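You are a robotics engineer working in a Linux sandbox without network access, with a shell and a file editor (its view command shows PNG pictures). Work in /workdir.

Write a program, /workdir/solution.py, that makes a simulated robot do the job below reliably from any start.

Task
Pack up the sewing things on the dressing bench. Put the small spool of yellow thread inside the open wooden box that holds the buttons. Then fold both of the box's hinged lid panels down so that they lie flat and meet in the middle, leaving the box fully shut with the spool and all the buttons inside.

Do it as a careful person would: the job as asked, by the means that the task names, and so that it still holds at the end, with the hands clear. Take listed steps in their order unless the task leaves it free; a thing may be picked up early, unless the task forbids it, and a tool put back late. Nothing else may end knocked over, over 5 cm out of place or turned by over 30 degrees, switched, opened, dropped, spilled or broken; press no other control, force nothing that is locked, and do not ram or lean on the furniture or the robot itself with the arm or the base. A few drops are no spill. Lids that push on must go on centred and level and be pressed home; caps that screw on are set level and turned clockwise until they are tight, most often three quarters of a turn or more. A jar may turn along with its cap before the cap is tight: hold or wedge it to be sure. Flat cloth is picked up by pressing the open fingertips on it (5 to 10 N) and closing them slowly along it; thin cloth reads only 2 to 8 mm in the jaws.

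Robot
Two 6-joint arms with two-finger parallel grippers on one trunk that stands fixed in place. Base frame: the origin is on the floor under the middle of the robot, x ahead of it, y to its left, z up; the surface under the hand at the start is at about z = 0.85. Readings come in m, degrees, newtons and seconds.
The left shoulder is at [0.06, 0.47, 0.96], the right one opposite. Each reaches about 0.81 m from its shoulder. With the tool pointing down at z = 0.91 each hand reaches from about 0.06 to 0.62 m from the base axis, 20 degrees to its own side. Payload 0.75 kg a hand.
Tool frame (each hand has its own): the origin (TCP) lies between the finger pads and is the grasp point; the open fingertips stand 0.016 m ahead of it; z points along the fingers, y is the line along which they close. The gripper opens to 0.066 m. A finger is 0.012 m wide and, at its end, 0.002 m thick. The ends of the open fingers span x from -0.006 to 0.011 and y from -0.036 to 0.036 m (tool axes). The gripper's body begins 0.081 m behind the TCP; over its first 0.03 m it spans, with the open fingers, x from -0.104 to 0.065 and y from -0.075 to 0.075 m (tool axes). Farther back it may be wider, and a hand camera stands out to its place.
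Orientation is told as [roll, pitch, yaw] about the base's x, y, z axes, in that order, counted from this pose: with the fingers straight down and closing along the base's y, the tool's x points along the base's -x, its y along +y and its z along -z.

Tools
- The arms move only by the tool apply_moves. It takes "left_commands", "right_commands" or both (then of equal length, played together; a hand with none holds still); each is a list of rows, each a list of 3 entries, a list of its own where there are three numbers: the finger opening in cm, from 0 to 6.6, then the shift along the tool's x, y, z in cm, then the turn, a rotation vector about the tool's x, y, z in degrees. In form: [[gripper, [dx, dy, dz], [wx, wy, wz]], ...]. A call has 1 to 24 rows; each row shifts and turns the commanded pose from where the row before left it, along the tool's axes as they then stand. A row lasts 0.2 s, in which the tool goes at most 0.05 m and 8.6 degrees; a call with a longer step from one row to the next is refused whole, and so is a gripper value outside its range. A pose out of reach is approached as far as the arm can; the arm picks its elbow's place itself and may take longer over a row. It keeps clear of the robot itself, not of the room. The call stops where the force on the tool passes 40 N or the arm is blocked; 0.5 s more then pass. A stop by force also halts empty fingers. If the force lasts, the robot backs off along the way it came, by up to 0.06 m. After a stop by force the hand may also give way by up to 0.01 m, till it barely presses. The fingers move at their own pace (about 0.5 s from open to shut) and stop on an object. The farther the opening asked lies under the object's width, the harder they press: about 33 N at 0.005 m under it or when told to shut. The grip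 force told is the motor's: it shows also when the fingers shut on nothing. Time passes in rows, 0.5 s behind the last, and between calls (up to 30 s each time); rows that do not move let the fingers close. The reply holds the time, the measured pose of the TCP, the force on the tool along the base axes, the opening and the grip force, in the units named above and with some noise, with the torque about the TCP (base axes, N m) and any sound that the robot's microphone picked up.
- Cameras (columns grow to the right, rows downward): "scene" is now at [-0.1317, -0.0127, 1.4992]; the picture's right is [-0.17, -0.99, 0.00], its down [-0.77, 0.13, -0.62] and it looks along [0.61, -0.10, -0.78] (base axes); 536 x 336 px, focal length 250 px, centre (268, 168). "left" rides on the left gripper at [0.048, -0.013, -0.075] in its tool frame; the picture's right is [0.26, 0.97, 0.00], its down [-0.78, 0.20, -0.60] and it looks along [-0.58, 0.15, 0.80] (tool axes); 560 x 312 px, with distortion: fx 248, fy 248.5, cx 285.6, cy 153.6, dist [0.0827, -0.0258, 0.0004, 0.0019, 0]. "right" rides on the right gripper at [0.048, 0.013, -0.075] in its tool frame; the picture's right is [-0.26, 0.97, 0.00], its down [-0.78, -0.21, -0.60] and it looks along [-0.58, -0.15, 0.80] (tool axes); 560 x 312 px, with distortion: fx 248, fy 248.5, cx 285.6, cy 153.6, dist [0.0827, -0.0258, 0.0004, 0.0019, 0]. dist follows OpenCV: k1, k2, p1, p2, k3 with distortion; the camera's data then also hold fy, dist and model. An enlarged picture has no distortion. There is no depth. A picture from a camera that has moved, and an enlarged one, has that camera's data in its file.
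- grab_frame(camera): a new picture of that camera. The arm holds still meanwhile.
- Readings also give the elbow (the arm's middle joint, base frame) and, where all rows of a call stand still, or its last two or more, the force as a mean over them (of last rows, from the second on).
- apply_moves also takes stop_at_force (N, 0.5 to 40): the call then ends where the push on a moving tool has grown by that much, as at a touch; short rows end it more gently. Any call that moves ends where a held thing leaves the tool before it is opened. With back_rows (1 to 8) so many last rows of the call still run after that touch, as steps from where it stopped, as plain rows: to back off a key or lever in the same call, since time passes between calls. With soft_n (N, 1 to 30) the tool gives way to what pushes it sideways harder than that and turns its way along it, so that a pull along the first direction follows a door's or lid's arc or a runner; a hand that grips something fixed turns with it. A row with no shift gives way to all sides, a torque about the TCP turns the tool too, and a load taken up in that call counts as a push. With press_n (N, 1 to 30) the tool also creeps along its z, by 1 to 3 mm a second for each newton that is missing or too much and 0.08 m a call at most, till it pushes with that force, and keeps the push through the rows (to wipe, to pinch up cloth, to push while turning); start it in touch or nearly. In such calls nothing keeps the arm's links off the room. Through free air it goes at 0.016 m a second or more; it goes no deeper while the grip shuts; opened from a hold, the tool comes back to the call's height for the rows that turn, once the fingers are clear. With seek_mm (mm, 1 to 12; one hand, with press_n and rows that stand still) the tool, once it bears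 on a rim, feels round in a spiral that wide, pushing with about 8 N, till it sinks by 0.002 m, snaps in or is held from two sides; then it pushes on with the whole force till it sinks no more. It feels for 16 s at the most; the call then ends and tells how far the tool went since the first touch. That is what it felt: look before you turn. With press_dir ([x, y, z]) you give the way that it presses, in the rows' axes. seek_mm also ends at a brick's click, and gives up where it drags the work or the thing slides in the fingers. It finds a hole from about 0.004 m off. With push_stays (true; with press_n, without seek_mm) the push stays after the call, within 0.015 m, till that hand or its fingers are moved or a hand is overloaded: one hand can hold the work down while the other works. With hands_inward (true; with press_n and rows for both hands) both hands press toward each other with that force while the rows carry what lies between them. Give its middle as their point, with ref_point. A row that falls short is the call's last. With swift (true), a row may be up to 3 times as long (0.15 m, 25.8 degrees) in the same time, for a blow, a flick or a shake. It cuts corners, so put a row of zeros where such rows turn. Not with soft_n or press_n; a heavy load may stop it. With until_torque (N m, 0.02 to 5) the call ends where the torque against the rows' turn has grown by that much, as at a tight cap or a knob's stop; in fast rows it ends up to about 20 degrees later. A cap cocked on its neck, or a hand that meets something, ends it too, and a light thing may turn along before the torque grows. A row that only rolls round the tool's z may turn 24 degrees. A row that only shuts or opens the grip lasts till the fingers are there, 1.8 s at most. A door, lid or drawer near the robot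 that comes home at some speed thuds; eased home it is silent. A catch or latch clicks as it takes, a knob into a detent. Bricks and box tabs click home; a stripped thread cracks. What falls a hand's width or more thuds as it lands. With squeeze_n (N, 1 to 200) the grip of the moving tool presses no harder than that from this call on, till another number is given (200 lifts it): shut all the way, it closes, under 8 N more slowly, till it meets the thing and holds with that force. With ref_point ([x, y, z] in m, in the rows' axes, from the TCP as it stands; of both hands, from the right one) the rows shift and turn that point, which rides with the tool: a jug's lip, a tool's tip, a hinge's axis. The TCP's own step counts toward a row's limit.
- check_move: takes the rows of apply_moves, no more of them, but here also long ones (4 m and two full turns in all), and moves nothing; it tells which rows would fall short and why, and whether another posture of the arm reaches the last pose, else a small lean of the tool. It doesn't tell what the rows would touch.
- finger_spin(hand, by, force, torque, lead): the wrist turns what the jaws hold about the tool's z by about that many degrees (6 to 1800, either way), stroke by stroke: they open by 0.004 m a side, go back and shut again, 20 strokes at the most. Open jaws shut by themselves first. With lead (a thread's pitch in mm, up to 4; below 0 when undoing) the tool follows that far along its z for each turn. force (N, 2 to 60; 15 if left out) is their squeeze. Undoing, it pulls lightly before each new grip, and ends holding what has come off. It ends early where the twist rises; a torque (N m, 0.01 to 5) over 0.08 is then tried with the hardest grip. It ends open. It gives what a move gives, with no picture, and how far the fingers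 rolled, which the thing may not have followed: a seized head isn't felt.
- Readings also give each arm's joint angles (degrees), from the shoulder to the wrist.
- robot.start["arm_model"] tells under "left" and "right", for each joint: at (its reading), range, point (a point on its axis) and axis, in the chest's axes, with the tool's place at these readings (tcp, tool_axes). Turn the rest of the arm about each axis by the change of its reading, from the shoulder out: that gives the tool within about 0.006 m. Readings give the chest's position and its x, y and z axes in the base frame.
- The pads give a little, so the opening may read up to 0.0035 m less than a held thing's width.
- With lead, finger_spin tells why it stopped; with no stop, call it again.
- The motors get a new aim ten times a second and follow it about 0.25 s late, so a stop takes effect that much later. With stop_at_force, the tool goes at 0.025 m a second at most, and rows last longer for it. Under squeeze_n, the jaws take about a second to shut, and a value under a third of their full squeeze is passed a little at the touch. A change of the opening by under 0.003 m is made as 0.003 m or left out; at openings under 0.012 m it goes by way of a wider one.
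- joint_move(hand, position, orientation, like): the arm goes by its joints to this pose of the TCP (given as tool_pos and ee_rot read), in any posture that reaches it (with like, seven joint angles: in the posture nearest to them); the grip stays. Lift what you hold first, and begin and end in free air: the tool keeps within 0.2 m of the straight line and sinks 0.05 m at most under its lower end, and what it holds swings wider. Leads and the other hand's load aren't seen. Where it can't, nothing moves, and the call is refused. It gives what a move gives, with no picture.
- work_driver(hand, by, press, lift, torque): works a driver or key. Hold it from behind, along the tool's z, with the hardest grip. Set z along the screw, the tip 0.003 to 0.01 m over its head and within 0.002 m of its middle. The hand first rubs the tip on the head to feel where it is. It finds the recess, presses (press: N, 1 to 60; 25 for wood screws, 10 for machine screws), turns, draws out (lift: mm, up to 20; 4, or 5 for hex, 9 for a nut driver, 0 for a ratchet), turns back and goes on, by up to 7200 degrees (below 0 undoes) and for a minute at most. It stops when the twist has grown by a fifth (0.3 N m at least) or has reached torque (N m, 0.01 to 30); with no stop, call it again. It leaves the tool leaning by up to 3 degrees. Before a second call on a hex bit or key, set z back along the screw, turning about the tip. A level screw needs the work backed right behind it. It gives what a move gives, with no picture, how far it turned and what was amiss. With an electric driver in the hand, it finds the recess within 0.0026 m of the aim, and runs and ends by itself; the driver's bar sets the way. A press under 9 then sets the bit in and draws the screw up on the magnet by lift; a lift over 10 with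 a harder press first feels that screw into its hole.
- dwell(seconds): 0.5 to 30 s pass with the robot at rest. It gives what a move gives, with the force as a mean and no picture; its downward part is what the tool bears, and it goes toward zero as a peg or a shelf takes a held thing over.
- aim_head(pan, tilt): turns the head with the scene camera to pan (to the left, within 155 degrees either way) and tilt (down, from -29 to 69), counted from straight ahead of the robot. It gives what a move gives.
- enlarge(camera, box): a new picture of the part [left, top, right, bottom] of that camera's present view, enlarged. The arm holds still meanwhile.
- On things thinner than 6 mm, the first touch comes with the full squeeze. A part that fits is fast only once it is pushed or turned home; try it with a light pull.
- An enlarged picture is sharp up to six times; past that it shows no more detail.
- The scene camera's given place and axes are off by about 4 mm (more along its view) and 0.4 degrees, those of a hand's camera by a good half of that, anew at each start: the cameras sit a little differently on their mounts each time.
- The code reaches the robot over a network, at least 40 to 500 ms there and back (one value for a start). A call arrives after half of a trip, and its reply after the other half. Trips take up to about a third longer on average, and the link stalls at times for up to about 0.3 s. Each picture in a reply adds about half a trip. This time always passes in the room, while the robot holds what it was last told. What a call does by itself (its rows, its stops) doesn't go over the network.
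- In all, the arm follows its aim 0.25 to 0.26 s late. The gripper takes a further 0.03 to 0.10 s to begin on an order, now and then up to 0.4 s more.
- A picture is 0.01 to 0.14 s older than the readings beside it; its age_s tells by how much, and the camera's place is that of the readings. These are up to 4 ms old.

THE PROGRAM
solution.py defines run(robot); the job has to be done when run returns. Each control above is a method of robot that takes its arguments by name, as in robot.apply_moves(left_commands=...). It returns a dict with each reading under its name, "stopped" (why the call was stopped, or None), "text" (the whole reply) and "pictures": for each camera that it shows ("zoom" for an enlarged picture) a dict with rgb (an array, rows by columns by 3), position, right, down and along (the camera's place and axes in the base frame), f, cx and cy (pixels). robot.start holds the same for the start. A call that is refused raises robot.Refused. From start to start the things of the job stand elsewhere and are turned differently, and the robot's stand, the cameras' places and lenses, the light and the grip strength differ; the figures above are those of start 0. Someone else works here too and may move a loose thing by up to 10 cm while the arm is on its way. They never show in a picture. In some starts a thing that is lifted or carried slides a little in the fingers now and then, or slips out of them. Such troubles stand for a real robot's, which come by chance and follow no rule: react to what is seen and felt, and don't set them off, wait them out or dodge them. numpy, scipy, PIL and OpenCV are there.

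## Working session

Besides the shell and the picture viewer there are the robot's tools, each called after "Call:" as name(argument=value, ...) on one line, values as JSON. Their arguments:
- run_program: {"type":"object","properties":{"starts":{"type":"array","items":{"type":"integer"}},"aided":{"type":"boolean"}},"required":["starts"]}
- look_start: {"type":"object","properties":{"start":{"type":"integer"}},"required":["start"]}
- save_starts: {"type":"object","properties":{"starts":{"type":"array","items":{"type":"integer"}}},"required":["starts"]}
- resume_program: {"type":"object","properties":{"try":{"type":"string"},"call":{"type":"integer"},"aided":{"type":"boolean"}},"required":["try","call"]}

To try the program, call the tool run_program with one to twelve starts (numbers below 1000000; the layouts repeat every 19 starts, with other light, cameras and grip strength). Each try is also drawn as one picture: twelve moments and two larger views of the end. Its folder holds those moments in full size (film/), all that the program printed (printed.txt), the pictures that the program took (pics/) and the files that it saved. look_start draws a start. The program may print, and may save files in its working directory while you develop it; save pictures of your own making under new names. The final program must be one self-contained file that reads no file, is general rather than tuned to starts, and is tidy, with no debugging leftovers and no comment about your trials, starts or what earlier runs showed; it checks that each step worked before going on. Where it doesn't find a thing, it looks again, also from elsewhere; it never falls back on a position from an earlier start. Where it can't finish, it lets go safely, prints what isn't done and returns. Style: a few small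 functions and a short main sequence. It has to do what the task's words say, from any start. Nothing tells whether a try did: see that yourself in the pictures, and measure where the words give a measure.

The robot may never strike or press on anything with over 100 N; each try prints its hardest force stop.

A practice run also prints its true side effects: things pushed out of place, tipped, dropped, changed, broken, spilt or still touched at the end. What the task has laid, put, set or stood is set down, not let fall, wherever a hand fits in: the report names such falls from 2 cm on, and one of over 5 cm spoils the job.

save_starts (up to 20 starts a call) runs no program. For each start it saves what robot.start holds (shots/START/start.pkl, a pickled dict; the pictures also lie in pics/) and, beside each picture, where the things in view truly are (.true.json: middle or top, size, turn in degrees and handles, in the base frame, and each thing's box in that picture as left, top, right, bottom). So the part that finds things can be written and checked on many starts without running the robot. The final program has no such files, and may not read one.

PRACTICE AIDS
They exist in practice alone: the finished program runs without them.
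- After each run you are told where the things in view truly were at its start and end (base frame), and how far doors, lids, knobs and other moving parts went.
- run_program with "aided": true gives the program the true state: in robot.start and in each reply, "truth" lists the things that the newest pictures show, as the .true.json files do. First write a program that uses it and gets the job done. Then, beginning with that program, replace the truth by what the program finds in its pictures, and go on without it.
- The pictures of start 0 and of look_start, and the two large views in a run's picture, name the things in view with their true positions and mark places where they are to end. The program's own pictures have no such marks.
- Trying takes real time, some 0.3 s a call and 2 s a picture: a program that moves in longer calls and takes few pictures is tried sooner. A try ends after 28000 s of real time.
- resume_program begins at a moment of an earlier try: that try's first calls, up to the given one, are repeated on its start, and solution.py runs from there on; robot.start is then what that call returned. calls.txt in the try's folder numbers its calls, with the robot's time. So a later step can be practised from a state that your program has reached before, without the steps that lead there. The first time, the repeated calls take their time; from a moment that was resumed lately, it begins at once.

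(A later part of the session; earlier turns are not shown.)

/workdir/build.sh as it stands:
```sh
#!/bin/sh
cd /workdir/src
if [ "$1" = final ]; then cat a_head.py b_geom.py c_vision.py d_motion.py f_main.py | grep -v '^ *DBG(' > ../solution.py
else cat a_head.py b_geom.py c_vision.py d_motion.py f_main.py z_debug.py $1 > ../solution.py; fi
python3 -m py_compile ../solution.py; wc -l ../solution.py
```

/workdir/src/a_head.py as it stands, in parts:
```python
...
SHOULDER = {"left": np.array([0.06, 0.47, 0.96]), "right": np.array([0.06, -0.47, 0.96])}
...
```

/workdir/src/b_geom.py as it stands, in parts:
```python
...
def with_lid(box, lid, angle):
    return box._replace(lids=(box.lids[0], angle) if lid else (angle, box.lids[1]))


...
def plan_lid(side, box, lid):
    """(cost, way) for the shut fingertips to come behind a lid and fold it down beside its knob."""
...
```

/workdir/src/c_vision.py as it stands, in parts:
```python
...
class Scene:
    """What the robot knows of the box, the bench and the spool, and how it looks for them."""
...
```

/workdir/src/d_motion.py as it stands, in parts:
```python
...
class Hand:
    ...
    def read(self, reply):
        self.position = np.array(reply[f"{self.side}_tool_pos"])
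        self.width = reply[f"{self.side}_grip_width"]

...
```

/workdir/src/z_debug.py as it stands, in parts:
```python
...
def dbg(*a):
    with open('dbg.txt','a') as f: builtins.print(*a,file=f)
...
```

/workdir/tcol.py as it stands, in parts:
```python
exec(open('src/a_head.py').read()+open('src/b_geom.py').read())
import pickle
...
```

```bash
cd /workdir && ./build.sh final && wc -l solution.py && cat solution.py | sed -n 1,400p
```

```text
756 ../solution.py
756 solution.py
"""Put the spool of yellow thread into the button box, then fold both lids shut.

A hand pose is [x, y, z, heading, lean]: the fingers close along a level line,
and their tips lean from straight down toward the heading (metres, degrees).
"""
from collections import namedtuple
from contextlib import suppress
from itertools import islice, product
from operator import itemgetter

import cv2
import numpy as np
from scipy.spatial.transform import Rotation

BENCH = 0.85
HALF_LENGTH, HALF_WIDTH, RIM, BOARD = 0.13, 0.08, BENCH + 0.07, 0.006
SPOOL_RADIUS, SPOOL_LENGTH = 0.015, 0.044
THREAD_RADIUS, THREAD_LENGTH = 0.013, 0.034
SHOULDER = {"left": np.array([0.06, 0.47, 0.96]), "right": np.array([0.06, -0.47, 0.96])}
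UPPER_ARM, FOREARM, WRIST, FINGERTIP, REACH = 0.306, 0.3, 0.2, 0.016, 0.59
LID_OPEN = 100
OPEN, AJAR = 0.066, 0.052
HOVER = 0.09
DETOUR, NO_WAY = 3, 100    # planning costs
LEANS = (0, 10, 18, 26, 35, 44)
UP = np.array([0.0, 0.0, 1.0])
DOWN_FRAME = np.diag([-1.0, 1.0, -1.0])
CORNERS = np.array(list(product((-1, 1), repeat=3)))
GRID_STEP = 0.005
GRID = np.dstack(np.mgrid[0.1:0.6:GRID_STEP, -0.7:0.7:GRID_STEP, BENCH:1:1][..., 0])   # points on the bench

Box = namedtuple("Box", "x y heading lids")   # lids: opening angles of lid 0 and lid 1
Spool = namedtuple("Spool", "centre axis")
first = itemgetter(0)


class Trouble(Exception):
    """A step did not go as planned."""


# ---------------------------------------------------------------- shapes

def level(heading):
    return np.array([np.cos(np.radians(heading)), np.sin(np.radians(heading)), 0.0])


def heading_of(vectors):
    return np.degrees(np.arctan2(vectors[..., 1], vectors[..., 0]))


def tool_frames(poses):
    poses = np.atleast_2d(poses)
    angles = np.c_[-poses[:, 4], poses[:, 3]]
    return Rotation.from_euler("yz", angles, degrees=True).as_matrix() @ DOWN_FRAME


def backed_off(pose, distance):
    return np.r_[pose[:3] - distance * tool_frames(pose)[0, :, 2], pose[3:]]


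def lid_frame(box, lid, angle):
    """The hinge's middle, and axes toward the free edge, along the hinge and off the outer face."""
    out = level(box.heading + 180 * lid)
    sin, cos = np.sin(np.radians(angle)), np.cos(np.radians(angle))
    hinge = np.array([box.x, box.y, RIM]) + HALF_LENGTH * out
    return hinge, np.c_[sin * UP - cos * out, np.cross(out, UP), cos * UP + sin * out]


def with_lid(box, lid, angle):
    return box._replace(lids=(box.lids[0], angle) if lid else (angle, box.lids[1]))


def box_blocks(box, lids=(0, 1)):
    """The box's walls, lids and knobs, each as (centre, axes, half sizes)."""
    axes = np.c_[level(box.heading), level(box.heading + 90), UP]
    middle, height = np.array([box.x, box.y, (BENCH + RIM) / 2]), (RIM - BENCH) / 2
    blocks = []
    for axis, sign in product((0, 1), (1, -1)):
        half = np.array([HALF_LENGTH, HALF_WIDTH, height])
        centre = middle + sign * (half[axis] - BOARD / 2) * axes[:, axis]
        half[axis] = BOARD / 2
        blocks.append((centre, axes, half))
    for lid in lids:
        hinge, frame = lid_frame(box, lid, box.lids[lid])
        half = np.array([HALF_LENGTH / 2, HALF_WIDTH, BOARD / 2])
        blocks.append((hinge + frame @ [half[0], 0, half[2]], frame, half))
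        blocks.append((hinge + frame @ [0.11, 0, 0.015], frame, np.full(3, 0.008)))
    return blocks


def inside(box, point):
    offset = point - [box.x, box.y, 0]
    return (abs(offset @ level(box.heading)) < HALF_LENGTH
            and abs(offset @ level(box.heading + 90)) < HALF_WIDTH)


def distance_to(blocks, points):
    gaps = [np.abs((points - centre) @ axes) - half for centre, axes, half in blocks]
    return np.min([np.linalg.norm(np.maximum(gap, 0), axis=-1) for gap in gaps], axis=0)


def hand_balls(opening, holding):
    """Balls (x, y, z, radius) in the tool frame that cover the gripper and what it holds."""
    rods = [((0, 0, -0.11, 0.035), (0, 0, -WRIST, 0.04), 4)]
    for side in (1, -1):
        y = side * opening / 2
        for tip, root in ((0.009, 0.015), (-0.004, -0.015)):
            rods.append(((tip, y, 0.014, 0.003), (root, y + side * 0.014, -0.055, 0.013), 7))
        rods += [((side * 0.01, -0.062, -0.088, 0.017), (side * 0.01, 0.062, -0.088, 0.017), 7),
                 ((0.025, 0, -0.085, 0.013), (0.053, side * 0.013, -0.08, 0.013), 2),
                 ((-0.035, 0, -0.12, 0.025), (-0.085, side * 0.005, -0.125, 0.028), 3)]
    if holding:
        rods.append(((0, 0, 0, 0.02), (0, 0, 0.014, 0.022), 2))
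    return np.vstack([np.linspace(*rod) for rod in rods])


# ---------------------------------------------------------------- planning

def bearing(side, point):
    return heading_of(point[..., :2] - SHOULDER[side][:2])


def arm_posture(side, poses):
    """Wrist and elbow for each pose, and whether the joints get there with some to spare."""
    frames = tool_frames(poses)
    wrist = poses[:, :3] - WRIST * frames[:, :, 2]
    span = np.linalg.norm(wrist - SHOULDER[side], axis=1, keepdims=True)
    along = (wrist - SHOULDER[side]) / span
    hinge = np.cross(UP, along) / np.hypot(along[:, :1], along[:, 1:2])
    part = (span ** 2 + UPPER_ARM ** 2 - FOREARM ** 2) / (2 * span)
    rise = np.sqrt(np.maximum(UPPER_ARM ** 2 - part ** 2, 0))
    elbow = SHOULDER[side] + part * along + rise * np.cross(along, hinge)
    bend = np.sum((wrist - elbow) * frames[:, :, 2], axis=1) / FOREARM
    twist = np.abs(poses[:, 3] - bearing(side, wrist))
    fine = (span[:, 0] < REACH) & (span[:, 0] > 0.2) & (bend > -0.53) & (bend < 0.95) & (twist < 140)
    return wrist, elbow, fine


def risks(side, poses, blocks, opening, holding=False):
    """For each pose a cost that grows near an obstacle, and jumps at a touch or out of reach."""
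    wrist, elbow, fine = arm_posture(side, poses)
    balls = hand_balls(opening, holding)
    hand = poses[:, None, :3] + balls[:, :3] @ tool_frames(poses).transpose(0, 2, 1)
    forearm = np.linspace(wrist, elbow, 9, axis=1)
    body = balls[:, 2] < -0.04
    room = np.min([(distance_to(blocks, hand) - balls[:, 3]).min(axis=1),
                   distance_to(blocks, forearm).min(axis=1) - 0.04,
                   (hand[:, body, 2] - balls[body, 3]).min(axis=1) - BENCH], axis=0)
    return (np.maximum(0.035 - room, 0) / 0.015) ** 2 + NO_WAY * (room < 0.003) + NO_WAY * ~fine


def within_reach(side, pose):
    """The pose, leaning as much more as it takes for the arm to get there."""
    poses = pose + np.outer(np.arange(0, 60, 2), [0, 0, 0, 0, 1])
    wrist, _, fine = arm_posture(side, poses)
    return poses[np.argmax(fine & (np.linalg.norm(wrist - SHOULDER[side], axis=1) < REACH - 0.008))]


def in_steps(way, stride):
    """Poses along the way, at most the stride and 7 degrees apart."""
    poses = [way[0]]
    for a, b in zip(way, way[1:]):
        count = max(np.linalg.norm((b - a)[:3]) / stride, np.linalg.norm((b - a)[3:]) / 7)
        poses += list(np.linspace(a, b, int(np.ceil(count)) + 1)[1:])
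    return np.array(poses)


def plan_route(side, start, goal, box, opening, holding=False):
    """A short, low way from start to goal that stays clear of the box, over it or round it."""
    blocks, best = box_blocks(box), (np.inf, None)
    middle = (start + goal) / 2
    detours = [np.array([box.x, box.y]) + radius * level(box.heading + turn)[:2]
               for radius, turn in product((0.19, 0.26), range(0, 360, 30))]
    for height, xy, ahead in product((0.93, 1.01, 1.06, 1.12), [middle[:2]] + detours, (0, 1)):
        via = np.r_[xy, 0, bearing(side, xy), 0] if ahead else np.r_[xy, 0, middle[3:]]
        stops = [np.r_[stop[:2], max(stop[2], height), stop[3:]] for stop in (start, via, goal)]
        if height < 1 and max(start[2], goal[2]) > 1:
            continue
        stops[1][2] = max(height, min(start[2], goal[2]))
        way = [start] + [within_reach(side, stop) for stop in stops] + [goal]
        cost = np.linalg.norm(np.diff(way, axis=0) * [20, 20, 40, 0.01, 0.02], axis=1).sum()
        if holding:
            cost += 200 * max(min(start[0], goal[0]) - xy[0], 0)
        if cost < best[0]:
            cost += risks(side, in_steps(way, 0.02)[1:], blocks, opening, holding).sum()
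            best = min(best, (cost, way), key=first)
    return best[1][1:]


def rate_holds(side, points, box, axis=UP, holding=False):
    """For each lean, the best (cost, pose) in which to take or leave the spool at one of the points."""
    options = []
    for lean in LEANS:
        poses = []
        for point in points:
            ahead = bearing(side, point)
            if axis[2] > 0.5:
                turns = np.arange(-130, 131, 10)
            else:
                turns = (heading_of(axis) - ahead) % 90 + np.arange(-180, 180, 90)
            poses += [[*point, ahead + turn, lean] for turn in turns]
        poses = np.array(poses)
        back = np.c_[tool_frames(poses)[:, :, 2], np.zeros((len(poses), 2))]
        cost = np.max([risks(side, poses - distance * back, box_blocks(box), AJAR, holding)
                       for distance in np.linspace(0, HOVER, 4)], axis=0)
        cost += ((poses[:, 3] - bearing(side, poses)) / 150) ** 2 + (lean / 60) ** 2
        options.append((cost.min(), poses[cost.argmin()]))
    return options


def best_pair(takes, leaves):
    """The cheapest (cost, side, take pose, leave pose) with one hand and one lean."""
    return min(((take[0] + leave[0], side, take[1], leave[1])
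                for side in SHOULDER for take, leave in zip(takes[side], leaves[side])),
               key=first)


def plan_transfer(spool, box, bare):
    """(side, take pose, leave pose): straight into the box, or first to a handier bare spot."""
    grip = max(spool.centre[2] + 0.008, BENCH + 0.022)
    takes = {side: rate_holds(side, [np.r_[spool.centre[:2], grip]], box, spool.axis)
             for side in SHOULDER}
    grip -= BOARD * inside(box, spool.centre)
    spots = [np.array([box.x, box.y, grip + BOARD]) + along * level(box.heading)
             for along in (0, 0.036, -0.036, 0.072, -0.072)]
    leaves = {side: rate_holds(side, spots, box, holding=True) for side in SHOULDER}
    options = [best_pair(takes, leaves)]
    for xy in bare[:, :2] if options[0][0] > DETOUR else []:
        holds = {side: rate_holds(side, [np.r_[xy, grip]], box) for side in SHOULDER}
        cost, *relay = best_pair(takes, holds)
        cost += DETOUR + best_pair(holds, leaves)[0] + np.linalg.norm(xy - spool.centre[:2])
        options.append((cost, *relay))
    cost, *plan = min(options, key=first)
    if cost >= NO_WAY:
        raise Trouble("no hand can get at the spool")
    return plan


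def plan_lid(side, box, lid):
    """(cost, way) for the shut fingertips to come behind a lid and fold it down beside its knob."""
    hinge, frame = lid_frame(box, lid, 0)
    beside = 0.045 * np.sign((SHOULDER[side] - hinge) @ frame[:, 1])
    angles = np.linspace(box.lids[lid] + 10, 14, 12)
    best = (np.inf, None)
    for gap, turn in product((0.025, 0.045, 0.065, 0.085), (0, -30, 30, -60, 60)):
        tips = [hinge + lid_frame(box, lid, angle)[1] @ [0.103, beside, BOARD] for angle in angles]
        tips.insert(0, tips[0] + gap * lid_frame(box, lid, min(angles[0], 90))[1][:, 2])
        way = np.array([within_reach(side, np.r_[tip + FINGERTIP * UP, bearing(side, tip) + turn, 0])
                        for tip in tips])
        way[:, :3] -= FINGERTIP * (tool_frames(way)[:, :, 2] + UP)
        cost = (risks(side, way[:1], box_blocks(box), 0)[0]
                + risks(side, way, box_blocks(box, [1 - lid]), 0).max()
                + (way[:, 4].max() / 25) ** 2 + (turn / 60) ** 2 + 5 * gap)
        best = min(best, (cost, list(way)), key=first)
    return best



def plan_lids(box):
    """(side, lid, way) for the open lid that is best folded first."""
    options = []
    for lid in np.flatnonzero(box.lids):
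        later = [plan_lid(side, with_lid(box, lid, 0), 1 - lid)[0] if box.lids[1 - lid] else 0 for side in SHOULDER]
        for side in SHOULDER:
            cost, way = plan_lid(side, box, lid)
            options.append((cost + min(later), side, lid, way))
    return min(options, key=first)[1:]


def lookouts(box):
    """(side, pose) from which a hand's camera sees into the box or behind it."""
    middle = np.array([box.x, box.y, 0])
    for share, side in product((1, 0.4), ("right", "left")):
        point = SHOULDER[side] + 0.42 * level(share * bearing(side, middle))
        heading = bearing(side, middle) if share == 1 else heading_of(middle + [0.1, 0, 0] - point)
        yield side, within_reach(side, np.r_[point[:2], 1.11, heading, 0])

# ---------------------------------------------------------------- seeing

class View:
    """A picture's camera, and its colours as logarithms: red to green, blue to green, and green."""

    def __init__(self, picture):
        self.origin = picture["position"]
        self.axes = np.c_[picture["right"], picture["down"], picture["along"]]
        self.focal = np.array([picture["f"], picture.get("fy", picture["f"])])
        self.centre = np.array([picture["cx"], picture["cy"]]) - 0.5
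        self.radial = picture.get("dist", (0, 0))[:2]
        logs = np.log(cv2.GaussianBlur(picture["rgb"].astype(np.float32), (0, 0), 0.7) + 4)
        self.colour = np.dstack([logs[..., 0] - logs[..., 1], logs[..., 2] - logs[..., 1], logs[..., 1]])
        self.size = np.array(logs.shape[1::-1])

    def pixels(self, points):
        local = (points - self.origin) @ self.axes
        flat = local[..., :2] / np.maximum(local[..., 2:], 0.01)
        square = np.minimum(np.sum(flat ** 2, axis=-1, keepdims=True), 2)
        return self.centre + self.focal * flat * (1 + self.radial[0] * square + self.radial[1] * square ** 2)

    def point_at(self, pixel, height):
        flat = (pixel - self.centre) / self.focal
        ray = self.axes @ np.r_[flat / (1 + self.radial[0] * 0.7 * flat @ flat), 1]
        return self.origin + ray * (height - self.origin[2]) / min(ray[2], -0.01)

    def sample(self, image, points):
        columns, rows = np.moveaxis(self.pixels(points).astype(np.float32), -1, 0)
        return cv2.remap(image, columns, rows, cv2.INTER_LINEAR)

    def outline(self, solids, hiders=()):
        """The pixels that show the convex solids, less those that show the hiders."""
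        mask = np.zeros(self.size[::-1], np.uint8)
        for value, group in ((1, solids), (0, hiders)):
            for points in group:
                corners = np.clip(self.pixels(points), -2000, 2000) * 16
                cv2.fillConvexPoly(mask, cv2.convexHull(corners.astype(np.int32)), value, shift=4)
        return mask


def grab(robot, camera):
    return View(robot.grab_frame(camera=camera)["pictures"][camera])


def close_up(robot, camera, view, point, radius):
    half = view.focal[0] * radius / np.linalg.norm(point - view.origin) * view.size / view.size[1]
    half = np.clip(half, view.size / 12, view.size / 2)
    middle = np.clip(view.pixels(point), half, view.size - half)
    frame = [int(edge) for edge in (*(middle - half), *(middle + half))]
    return View(robot.enlarge(camera=camera, box=frame)["pictures"]["zoom"])


def patches(mask):
    """The mask's connected patches, largest first, each as (pixels, area, middle)."""
    _, labels, stats, middles = cv2.connectedComponentsWithStats(mask.astype(np.uint8))
    for label in 1 + np.argsort(-stats[1:, cv2.CC_STAT_AREA])[:40]:
        yield labels == label, stats[label, cv2.CC_STAT_AREA], middles[label]


def overlap_with(evidence):
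    """A measure, 0 to 1, of how a drawn shape covers the evidence (+1 for, -1 against, 0 unknown)."""
    both = np.dstack([np.maximum(evidence, 0), np.maximum(-evidence, 0)]).astype(np.float32)
    total = both[..., 0].sum()

    def overlap(mask):
        support, against = np.array(cv2.mean(both, mask)[:2]) * cv2.countNonZero(mask)
        return support / (total + against + 1)
    return overlap


def climb(score, values, steps, rounds):
    """(score, values) at the nearest peak, by ever finer steps."""
    best = score(values)
    for scale in 0.5 ** np.arange(rounds):
        for _ in range(12):
            before = best
            for step in scale * np.vstack([steps, -steps]):
                trial = score(values + step)
                if trial > best:
                    values, best = values + step, trial
            if best == before:
                break
    return best, values


def bench_colour(view):
    """The commonest colour along the front of the bench."""
    colours = view.sample(view.colour, GRID[(GRID[:, 0, 0] > 0.28) & (GRID[:, 0, 0] < 0.46)]).reshape(-1, 3)
    colours = colours[colours[:, 2] > np.percentile(colours[:, 2], 90) - 0.6]
    middle = np.median(colours, axis=0)
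    for radius in (0.15, 0.1, 0.07):
        offsets = np.linalg.norm((colours - middle)[:, :2], axis=1)
        middle = np.median(colours[offsets <= offsets.min() + radius], axis=0)
    return middle


def bare_spots(view, bench, box):
    """Rows of (x, y, free radius) along the middle of the bench's bare strip."""
    red, blue, light = np.moveaxis(view.sample(view.colour - bench, GRID), -1, 0)
    plain = cv2.morphologyEx(light, cv2.MORPH_GRADIENT, np.ones((3, 3))) < 0.2
    tinted = (np.abs(red - blue - 0.07) > 0.25) | (np.abs(red + 0.6 * blue) > 0.13) | (np.abs(light) > 0.7)
    bare = plain & ~tinted & (view.sample(1 - box_outline(view, box), GRID) > 0)
    bare = cv2.morphologyEx(bare.astype(np.uint8), cv2.MORPH_CLOSE, np.ones((2, 2)))
    room = GRID_STEP * cv2.distanceTransform(np.pad(bare, 1), cv2.DIST_L2, 5)[1:-1, 1:-1]
    spots = np.array([[*GRID[row, column, :2], room[row, column]]
                      for column, row in enumerate(room.argmax(axis=0))])[::8]
    return spots[(spots[:, 2] > 0.055) & (np.abs(spots[:, 1]) < 0.5)]


def wood_evidence(view, bench):
    """+1 where the picture is warmer than the bench and its surroundings, 0 where an arm may be, else -1."""
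    red, blue, light = np.moveaxis(view.colour - bench, -1, 0)
    warmth = 0.7 * red - 0.7 * blue
    clipped = np.clip(warmth, 0, 0.22)
    contrast = clipped - cv2.GaussianBlur(clipped, (0, 0), view.focal[0] / 60)
    wood = np.where(warmth < -0.12, 0, np.clip((clipped - 0.135 + 1.5 * contrast) / 0.05, -1, 1))
    wood[np.abs(red + 0.6 * blue) > 0.25] = -1
    return np.where(light < -1.6, 0, wood)


def wood_near(view, bench, box):
    return wood_evidence(view, bench) * view.outline([[box.x, box.y, RIM + 0.03] + CORNERS * [0.24, 0.24, 0.11]])
```

```bash
cd /workdir && sed -n 400,800p solution.py; cat build.sh
```

```text
def box_outline(view, box):
    solids = [centre + CORNERS * half @ axes.T for centre, axes, half in box_blocks(box)]
    return view.outline([np.vstack(solids[:4]), *solids[4:]])


def fit_box(view, bench, guesses):
    """(overlap, box) for the place and heading, near one of the guesses, that best fit the wood."""
    overlap = overlap_with(wood_near(view, bench, guesses[0]))

    def score(values):
        return overlap(box_outline(view, Box(*values, guesses[0].lids)))
    steps = np.diag([0.016, 0.016, 6])
    rough = max((climb(score, np.array(guess[:3]), steps, 1) for guess in guesses), key=first)
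    best, values = climb(score, rough[1], steps / 2, 4)
    return best, Box(*values, guesses[0].lids)


def thread_patches(view):
    """The yellow patches that could be the spool by their size, each as (pixels, place on the bench)."""
    red, blue, light = np.moveaxis(view.colour, -1, 0)
    yellow = (-blue - 2 * red > 0.22) & (red > 0) & (blue < -0.5) & (light > 2.9)
    for patch, area, middle in patches(yellow):
        point = view.point_at(middle, BENCH + SPOOL_RADIUS)
        area *= ((point - view.origin) @ view.axes[:, 2] / view.focal[0]) ** 2
        if 3e-5 < area < 2.5e-3:
            yield patch, point


def spool_drums(view, spool):
    """Points round the spool's thread, and round the flange that faces the camera."""
    axis = spool.axis * np.sign((view.origin - spool.centre) @ spool.axis)
    turns = np.radians(np.arange(0, 360, 20))
    ring = np.c_[np.cos(turns), np.sin(turns)] @ np.linalg.svd(axis[None])[2][1:]
    return [np.vstack([spool.centre + radius * ring + end * axis / 2 for end in ends])
            for radius, *ends in ((THREAD_RADIUS, -THREAD_LENGTH, THREAD_LENGTH),
                                  (SPOOL_RADIUS, THREAD_LENGTH, SPOOL_LENGTH))]


def thread_outline(view, spool):
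    thread, flange = spool_drums(view, spool)
    return view.outline([thread], [flange])


def fit_spool(view, patch, point, ground):
    """(overlap, spool) for the standing or lying spool whose thread best fits the patch."""
    overlap = overlap_with(np.where(patch, 1, -1))
    ray = point - view.origin
    steps = np.diag([0, 0, 0, 0.15, 0.15, 0.15])
    steps[:3, :3] = np.linalg.svd(ray[None])[2] * [[0.008], [0.003], [0.003]]

    def spool(values):
        return Spool(values[:3], values[3:] / np.linalg.norm(values[3:]))

    def rest(axis):
        return ground + (SPOOL_LENGTH / 2 if abs(axis[2]) > 0.7 else SPOOL_RADIUS)

    def score(values):
        centre, axis = spool(values)
        tilt = min(abs(axis[2]), np.linalg.norm(axis[:2]))
        doubt = ((centre[2] - rest(axis)) / 0.008) ** 2 + (tilt / 0.13) ** 2
        return overlap(thread_outline(view, Spool(centre, axis))) - 0.02 * doubt

    def first_guess(axis):
        centre = np.r_[point[:2], rest(axis)]
        for _ in range(3):
            for _, _, middle in islice(patches(thread_outline(view, Spool(centre, axis))), 1):
                centre = centre + point - view.point_at(middle, point[2])
        return np.r_[centre, axis]
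    lying = max((climb(score, first_guess(level(turn)), steps, 1) for turn in range(0, 180, 30)), key=first)
    best, values = max((climb(score, start, steps, 4) for start in (first_guess(UP), lying[1])), key=first)
    centre, axis = spool(values)
    red, blue = cv2.mean(view.colour, view.outline(spool_drums(view, spool(values))[1:]))[:2]
    wooden = red - blue > 0.35
    return best * wooden, Spool(centre, UP if abs(axis[2]) > 0.7 else level(heading_of(axis)))


class Scene:
    """What the robot knows of the box, the bench and the spool, and how it looks for them."""

    def __init__(self, robot):
        self.robot = robot
        self.box = self.spots = self.bench = None
        self.sighting = None    # where a hand last saw the spool, if not where it was expected
        self.dropped = False    # whether the spool was lifted and not set down again

    def survey(self):
        """Find the box and the bare bench, turning the head if need be."""
        heading, lids = self.box[2:] if self.box else (90, (LID_OPEN, LID_OPEN))
        for pan, tilt in ((0, 52), (-25, 48), (25, 48), (0, 62)):
            self.robot.aim_head(pan=pan, tilt=tilt)
            view = grab(self.robot, "scene")
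            self.bench = bench_colour(view)
            wood = cv2.erode(np.uint8(wood_evidence(view, self.bench) > 0), np.ones((3, 3)))
            wood &= view.outline([[0.36, 0, RIM] + CORNERS * [0.26, 0.55, 0.07]])
            for _, _, middle in islice(patches(wood), 2):
                point = view.point_at(middle, RIM)
                guesses = [Box(*point[:2], heading + turn, lids) for turn in range(-80, 90, 20)]
                zoom = close_up(self.robot, "scene", view, point, 0.24)
                overlap, box = fit_box(zoom, self.bench, [fit_box(view, self.bench, guesses)[1]])
                if overlap > 0.5:
                    self.box, self.spots = box, bare_spots(view, self.bench, box)
                    return zoom
        raise Trouble("the box is not to be seen")

    def check_box(self):
        """Make sure that the box still stands where it stood."""
        view, box = grab(self.robot, "scene"), self.box
        guesses = [box._replace(x=box.x + x, y=box.y + y) for x, y in product((0, 0.06, -0.06), repeat=2)]
        overlap, seen = fit_box(view, self.bench, guesses)
        before = overlap_with(wood_near(view, self.bench, box))(box_outline(view, box))
        if overlap > max(before + 0.1, 0.6) and np.hypot(seen.x - box.x, seen.y - box.y) > 0.02:
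            self.box = seen
            raise Trouble("the box has been moved")

    def raised_lid(self, view):
        """The lid that the picture shows to be up, though it was folded down; else None."""
        overlap = overlap_with(wood_near(view, self.bench, self.box))
        best, lid = max((overlap(box_outline(view, with_lid(self.box, lid, angle))), lid)
                        for lid, angle in product((0, 1), (15, 30, 60, LID_OPEN)))
        return lid if best > overlap(box_outline(view, self.box)) + 0.02 else None

    def spot_spool(self, camera):
        """The spool, if this camera shows it."""
        view = grab(self.robot, camera)
        front = min(self.spots[:, 0] - self.spots[:, 2], default=0.15)
        points = [point for _, point in thread_patches(view) if front < point[0] < 0.72 and abs(point[1]) < 0.8]
        for point in points[:6]:
            near = np.linalg.norm(point - view.origin) < 0.25
            zoom = view if near else close_up(self.robot, camera, view, point, 0.06)
            ground, enough = (BENCH + BOARD, 0.62) if inside(self.box, point) else (BENCH, 0.77)
            for patch, place in thread_patches(zoom):
                if np.linalg.norm(place - point) < 0.02:
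                    overlap, spool = fit_spool(zoom, patch, place, ground)
                    if overlap > enough:
                        return spool
                    break
        return None

# ---------------------------------------------------------------- moving

class Hand:
    """One arm. It keeps count of the commanded pose, which the soft joints trail."""

    def __init__(self, robot, side):
        self.robot, self.side, self.opening = robot, side, OPEN
        self.home = np.array([0.28, SHOULDER[side][1], 1.15, 0, 0])
        self.read(robot.start)
        self.aim_at_reading(robot.start)

    def read(self, reply):
        self.position = np.array(reply[f"{self.side}_tool_pos"])
        self.width = reply[f"{self.side}_grip_width"]

    def aim_at_reading(self, reply):
        angles = reply[f"{self.side}_ee_rot"]
        self.frame = Rotation.from_euler("xyz", angles, degrees=True).as_matrix() @ DOWN_FRAME
        ahead = bearing(self.side, self.position)
        self.aim = np.r_[self.position, ahead + (angles[2] - ahead + 180) % 360 - 180, -angles[1]]

    def play(self, rows):
        reply = self.robot.apply_moves(**{f"{self.side}_commands": rows})
        self.read(reply)
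        if reply["stopped"] or "out of reach" in reply["text"]:
            self.aim_at_reading(reply)
            raise Trouble(f"the {self.side} hand stopped short: {reply['stopped'] or 'out of reach'}")

    def move(self, way, stride=0.03):
        poses = in_steps([self.aim, *way], stride)[1:]
        for first in range(0, len(poses), 24):
            rows = []
            for pose in poses[first:first + 24]:
                frame = tool_frames(pose)[0]
                shift = 100 * (pose - self.aim)[:3] @ self.frame
                turn = Rotation.from_matrix(self.frame.T @ frame).as_rotvec(degrees=True)
                rows.append([100 * self.opening, shift.tolist(), turn.tolist()])
                self.aim, self.frame = pose, frame
            self.play(rows)

    def shift(self, by, stride=0.01):
        self.move([self.aim + np.r_[by, 0, 0]], stride)

    def settle(self, pose, stride=0.012):
        """Go to a nearby pose, and make up for what the arm trails."""
        self.move([pose + np.r_[np.clip(self.aim[:3] - self.position, -0.01, 0.01), 0, 0]], stride)
        for _ in range(3):
            miss = pose[:3] - self.position
            if np.linalg.norm(miss) < 0.002 or np.linalg.norm(self.aim[:3] + miss - pose[:3]) > 0.02:
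                break
            self.shift(miss)

    def travel(self, goal, box):
        holding = self.holds_spool()
        way = plan_route(self.side, self.aim, goal, box, self.opening + 0.03 * holding, holding)
        self.move(way, 0.02 if holding else 0.03)

    def grip(self, opening):
        self.opening = opening
        self.play([[100 * opening, [0, 0, 0], [0, 0, 0]]] * 3)

    def touch_down(self, lowest):
        """Sink in slow steps until the hand stays behind by more than the joints' friction explains."""
        heights = [self.position[2]]
        while len(heights) < 3 or heights[-3] - heights[-1] > 0.004 or heights[-1] - self.aim[2] < 0.011:
            if heights[-1] < lowest:
                raise Trouble(f"the {self.side} hand found nothing to rest on")
            self.shift(-0.003 * UP, 0.0008)
            heights.append(self.position[2])

    def set_down(self, lowest):
        self.touch_down(lowest)
        self.shift(0.003 * UP)
        self.grip(AJAR)

    def withdraw(self, box):
        """Set down whatever is held, back away from the work and go home."""
        if self.holds_spool():
            self.set_down(BENCH)
        if self.aim[2] < RIM:
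            self.move([backed_off(self.aim, 0.06)], 0.015)
        if box is None:
            self.move([self.home])
        elif not np.allclose(self.aim, self.home):
            self.travel(self.home, box)

    def holds_spool(self):
        return self.opening == 0 and 0.018 < self.width < SPOOL_LENGTH + 0.006


# ---------------------------------------------------------------- the job

def find_spool(scene, hands):
    """Look from the head, then with each hand from above the bench."""
    spool, scene.sighting = scene.sighting or scene.spot_spool("scene"), None
    for side, pose in lookouts(scene.box):
        if spool:
            break
        hands[side].travel(pose, scene.box)
        spool = scene.spot_spool(side)
        hands[side].travel(hands[side].home, scene.box)
    if not spool:
        raise Trouble("the spool is not to be seen")
    return spool


def take_spool(scene, hand, pose, spool):
    """Come at the spool under the eye of the hand's camera, grip it and lift it."""
    hand.grip(AJAR)
    hand.travel(backed_off(pose, HOVER), scene.box)
    offset = np.zeros(5)
    for distance in (0.05, 0):
        hand.settle(backed_off(pose + offset, distance))
        seen = scene.spot_spool(hand.side)
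        if not seen or np.linalg.norm(seen.centre - spool.centre) > 0.025 or abs(seen.axis @ spool.axis) < 0.9:
            scene.sighting = seen
            raise Trouble("the spool is not where it was seen")
        offset[:3] = np.clip(seen.centre - spool.centre, [-1, -1, -0.004], [1, 1, 0.008])
    if np.linalg.norm((pose + offset)[:3] - hand.position) > 0.003:
        hand.settle(pose + offset)
    hand.grip(0)
    scene.dropped = hand.holds_spool()
    if scene.dropped:
        hand.move([backed_off(pose + offset, HOVER)], 0.012)
    if not hand.holds_spool():
        raise Trouble("the fingers missed the spool")


def leave_spool(scene, hand, pose):
    """Carry the spool to the pose, and let go only once it rests there."""
    hand.travel(backed_off(pose, HOVER), scene.box)
    scene.check_box()
    hand.settle(backed_off(pose, 0.04))
    if not hand.holds_spool():
        raise Trouble("the spool has slipped from the fingers")
    hand.move([hand.aim + pose - backed_off(pose, 0.04) + [0, 0, 0.014, 0, 0]], 0.008)
    hand.set_down(pose[2] - 0.02)
    scene.dropped = False
    hand.move([backed_off(pose, HOVER)], 0.012)


def pack_spool(scene, hands):
    """One go at the spool. True once it has been set down in the box and is seen there."""
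    scene.survey()
    spool = find_spool(scene, hands)
    dropped, scene.dropped = scene.dropped, False
    if inside(scene.box, spool.centre) and not dropped:
        return True
    side, take, leave = plan_transfer(spool, scene.box, scene.spots)
    try:
        take_spool(scene, hands[side], take, spool)
        leave_spool(scene, hands[side], leave)
    finally:
        if hands[side].holds_spool():
            leave_spool(scene, hands[side], take)
    spool = scene.spot_spool(side)
    return spool is not None and inside(scene.box, spool.centre)


def fold_lid(scene, hand, lid, way):
    """Push the lid over with the shut fingertips, and ease it down until it lies on the rim."""
    hand.grip(0)
    hand.travel(way[0], scene.box)
    scene.check_box()
    hand.move(way[1:], 0.012)
    flat = RIM + BOARD + FINGERTIP * np.cos(np.radians(way[-1][4]))
    hand.touch_down(flat - 0.02)
    height = hand.position[2] - flat
    hand.move([backed_off(way[-1], 0.06)], 0.02)
    if height > 0.012:
        raise Trouble("a lid does not go down flat")
    scene.box = with_lid(scene.box, lid, 0)


def shut_box(scene, hands):
    """One go at a lid. True once both have been felt to lie flat and are seen to."""
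    view = scene.survey()
    if not any(scene.box.lids):
        lid = scene.raised_lid(view)
        if lid is None:
            return True
        scene.box = with_lid(scene.box, lid, LID_OPEN)
    side, lid, way = plan_lids(scene.box)
    fold_lid(scene, hands[side], lid, way)
    return False


def clear_hands(scene, hands):
    for hand in hands.values():
        for _ in range(3):
            with suppress(Trouble):
                hand.withdraw(scene.box)
                break


def keep_at(step, tries, scene, hands):
    """Repeat a step, each time with the hands out of the way, until it reports success."""
    for _ in range(tries):
        try:
            if step(scene, hands):
                return True
        except (Trouble, scene.robot.Refused) as trouble:
            print(f"Starting over: {trouble}.")
        finally:
            clear_hands(scene, hands)
    return False


def run(robot):
    scene, hands = Scene(robot), {side: Hand(robot, side) for side in SHOULDER}
    clear_hands(scene, hands)
    if not keep_at(pack_spool, 10, scene, hands):
        print("Not done: the spool is not in the box, and the lids are left open.")
    elif not keep_at(shut_box, 7, scene, hands):
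        print("Not done: the spool is in the box, but the lids do not both lie flat.")
    else:
        print("Done: the spool is in the box and both lids are shut.")
#!/bin/sh
cd /workdir/src
if [ "$1" = final ]; then cat a_head.py b_geom.py c_vision.py d_motion.py f_main.py | grep -v '^ *DBG(' > ../solution.py
else cat a_head.py b_geom.py c_vision.py d_motion.py f_main.py z_debug.py $1 > ../solution.py; fi
python3 -m py_compile ../solution.py; wc -l ../solution.py
```

```bash
cd /workdir && cat src/z_debug.py; cat tsum.py; cat show.sh; cat tg.py; awk 'length>115' solution.py; grep -n "DBG" src/*.py | grep -v z_debug
```

```text
import pickle, builtins
LAST={};LOG=[]
def dbg(*a):
    with open('dbg.txt','a') as f: builtins.print(*a,file=f)
def DBG(*a):
    r=LAST['r']
    if isinstance(a[0],Hand):
        h=a[0]
        ex=[l for l in r['text'].splitlines() if not l.startswith(('left_','right_','clock','chest','head','left joints','right joints'))]
        dbg('   ',r['clock'],h.side[0],h.aim.round(3),'lag',((h.position-h.aim[:3])*1e3).round(0),'w',h.width,'F',r[h.side+'_contact_force'],ex or '')
        return
    T=LAST.get('T',{});x=''
    if a[0]=='spool' and 'thread spool' in T: t=T['thread spool'];x=('err',((a[3].centre-t['centre'])*1e3).round(0),'tilt',t['tilt'],t['yaw'])
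    if a[0] in('box','check') and 'button box' in T: t=T['button box'];b=a[-1];x=('err',np.round([(b.x-t['centre'][0])*1e3,(b.y-t['centre'][1])*1e3,(b.heading-t['yaw']+90)%180-90],1))
    f=lambda v: round(float(v),3) if isinstance(v,(float,np.floating)) else (np.round(np.r_[v[:3],v[3]].astype(float),3) if isinstance(v,Box) else np.round(np.r_[v[0],v[1]],3) if isinstance(v,Spool) else v.round(3) if isinstance(v,np.ndarray) else v)
    dbg(r['clock'],f'#{len(LOG)-1}',*map(f,a),*x)
def print(*a):
    builtins.print(round(LAST['r']['clock']),*a);dbg('PRINT',*a)
class Spy:
    def __init__(s,robot): s.r=robot;s.start=robot.start;s.Refused=robot.Refused;LAST['r']=robot.start
    def __getattr__(s,name):
        def call(**k):
            r=getattr(s.r,name)(**k)
            if 'clock' in r: LAST['r']=r
            if name in('grab_frame','enlarge'):
                LAST['T']={t['name']:t for t in r.get('truth',[])}
                c=k['camera'];p=dict(r['pictures']['zoom' if name=='enlarge' else c]);LOG.append((c+('+' if name=='enlarge' else ''),p,LAST['T']))
            return r
        return call
_run=run
def run(robot):
    np.set_printoptions(suppress=True,linewidth=200)
    try: _run(Spy(robot))
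    finally: pickle.dump(LOG,open('log.pkl','wb'))
import sys,glob,pickle,re,numpy as np
for d in sorted(sum((glob.glob(f'runs/{r}_start*') for r in sys.argv[1:]),[])):
    t=open(d+'/dbg.txt').read();L=pickle.load(open(d+'/log.pkl','rb'))
    sp=[T['thread spool'] for _,_,T in L if 'thread spool' in T];bx=[T['button box'] for _,_,T in L if 'button box' in T]
    uv=''
    if sp:
        o=np.array(sp[-1]['centre'])-bx[-1]['centre'];a=np.radians(bx[-1]['yaw']);uv='uv %d %d tilt %d boxmove %d'%(1e3*(o[0]*np.cos(a)+o[1]*np.sin(a)),1e3*(-o[0]*np.sin(a)+o[1]*np.cos(a)),sp[-1]['tilt'],1e3*np.linalg.norm(np.array(bx[0]['centre'])-bx[-1]['centre']))
    f=lambda p:re.findall(p,t)
    print(d[14:],uv,'box',min(f(r' box ([\d.]+)'),default=None),'sp',' '.join(c[0]+o[1:4] for c,o in f(r' spool (\w+) ([\d.]+)')),'lid',[int(1e3*float(x)) for x in f(r'lid down (\S+)')],'set',[int(1e3*float(x.split()[-1])) for x in f(r'set down \[(.*?)\]')],'thud',len(f('thud')),'raised',[round(float(b)-float(a),3) for a,b in f(r'raised (\S+) (\S+)')],'chk',max([round(float(a)-float(b),2) for a,b in f(r'check (\S+) (\S+)')],default=None))
#!/bin/sh
# usage: show.sh RUNNO
for d in /workdir/runs/$1_start*; do echo "== $d"; grep -v '^   ' $d/dbg.txt | tr -s ' ' | cut -c1-${2:-130}; grep heard $d/dbg.txt | tr -s ' '| cut -c1-170; done
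import sys,time,pickle,glob
exec(''.join(open(f'src/{f}.py').read() for f in('a_head','b_geom','c_vision')))
ims=[]
for a in sys.argv[1:]:
    r,i=a.split(':');p=pickle.load(open(f'runs/{r}/log.pkl','rb'))[int(i)][1];im=p['rgb'][...,::-1].copy()
    for patch,pt in thread_patches(View(p)):
        cs,_=cv2.findContours(patch.astype(np.uint8),cv2.RETR_LIST,cv2.CHAIN_APPROX_NONE);cv2.drawContours(im,cs,-1,(0,255,0))
    ims.append(cv2.resize(im,(560,312)))
while len(ims)%3 and len(ims)>3: ims.append(ims[0]*0)
cv2.imwrite('pics/a.png',np.vstack([np.hstack(ims[i:i+3]) for i in range(0,len(ims),3)]))
        later = [plan_lid(side, with_lid(box, lid, 0), 1 - lid)[0] if box.lids[1 - lid] else 0 for side in SHOULDER]
src/c_vision.py:225:                DBG("box", overlap, box)
src/c_vision.py:237:        DBG("check", overlap, before, seen)
src/c_vision.py:247:        DBG("raised", best, overlap(box_outline(view, self.box)))
src/c_vision.py:262:                    DBG("spool", camera, overlap, spool)
src/d_motion.py:26:        DBG(self)
src/e_aided.py:6:def DBG(h,r):
src/f_main.py:50:    DBG("set down", hand.position - pose[:3])
src/f_main.py:63:    DBG("plan", side, take, leave)
src/f_main.py:83:    DBG("lid down", height)
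src/f_main.py:99:    DBG("lid", side, lid)
```

View /workdir/start0/pics/000_scene.png

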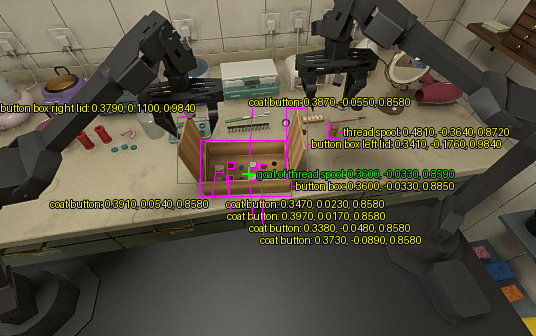

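```bash
cd /workdir && python3 - <<'E'
import re
def sub(f,a,b):
    s=open(f).read(); assert s.count(a)==1,(f,a,s.count(a)); open(f,'w').write(s.replace(a,b))
sub('src/c_vision.py','front = min(self.spots[:, 0] - self.spots[:, 2], default=0.15)','front = min(self.spots[:, 0] - self.spots[:, 2], default=0.15) - 0.02')
sub('src/b_geom.py','''        later = [plan_lid(side, with_lid(box, lid, 0), 1 - lid)[0] if box.lids[1 - lid] else 0 for side in SHOULDER]
''','''        later = 0
        if box.lids[1 - lid]:
            later = min(plan_lid(side, with_lid(box, lid, 0), 1 - lid)[0] for side in SHOULDER)
''')
sub('src/b_geom.py','cost + min(later)','cost + later')
sub('src/b_geom.py','    return best\n\n\n\ndef','    return best\n\n\ndef')
sub('src/d_motion.py','''        for first in range(0, len(poses), 24):
            rows = []
            for pose in poses[first:first + 24]:''','''        for begin in range(0, len(poses), 24):
            rows = []
            for pose in poses[begin:begin + 24]:''')
E
cat > src/h1.py <<'E'

# harness: the head never sees the spool; the first lid is only pretended to be folded
_spot=Scene.spot_spool
Scene.spot_spool=lambda s,c: None if c=='scene' else _spot(s,c)
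_fold=fold_lid;N=[0]
def fold_lid(scene,hand,lid,way):
    N[0]+=1
    if N[0]==2: scene.box=with_lid(scene.box,lid,0);dbg('HARNESS skip lid');return
    _fold(scene,hand,lid,way)
E
./build.sh h1.py
```

```text
811 ../solution.py
```

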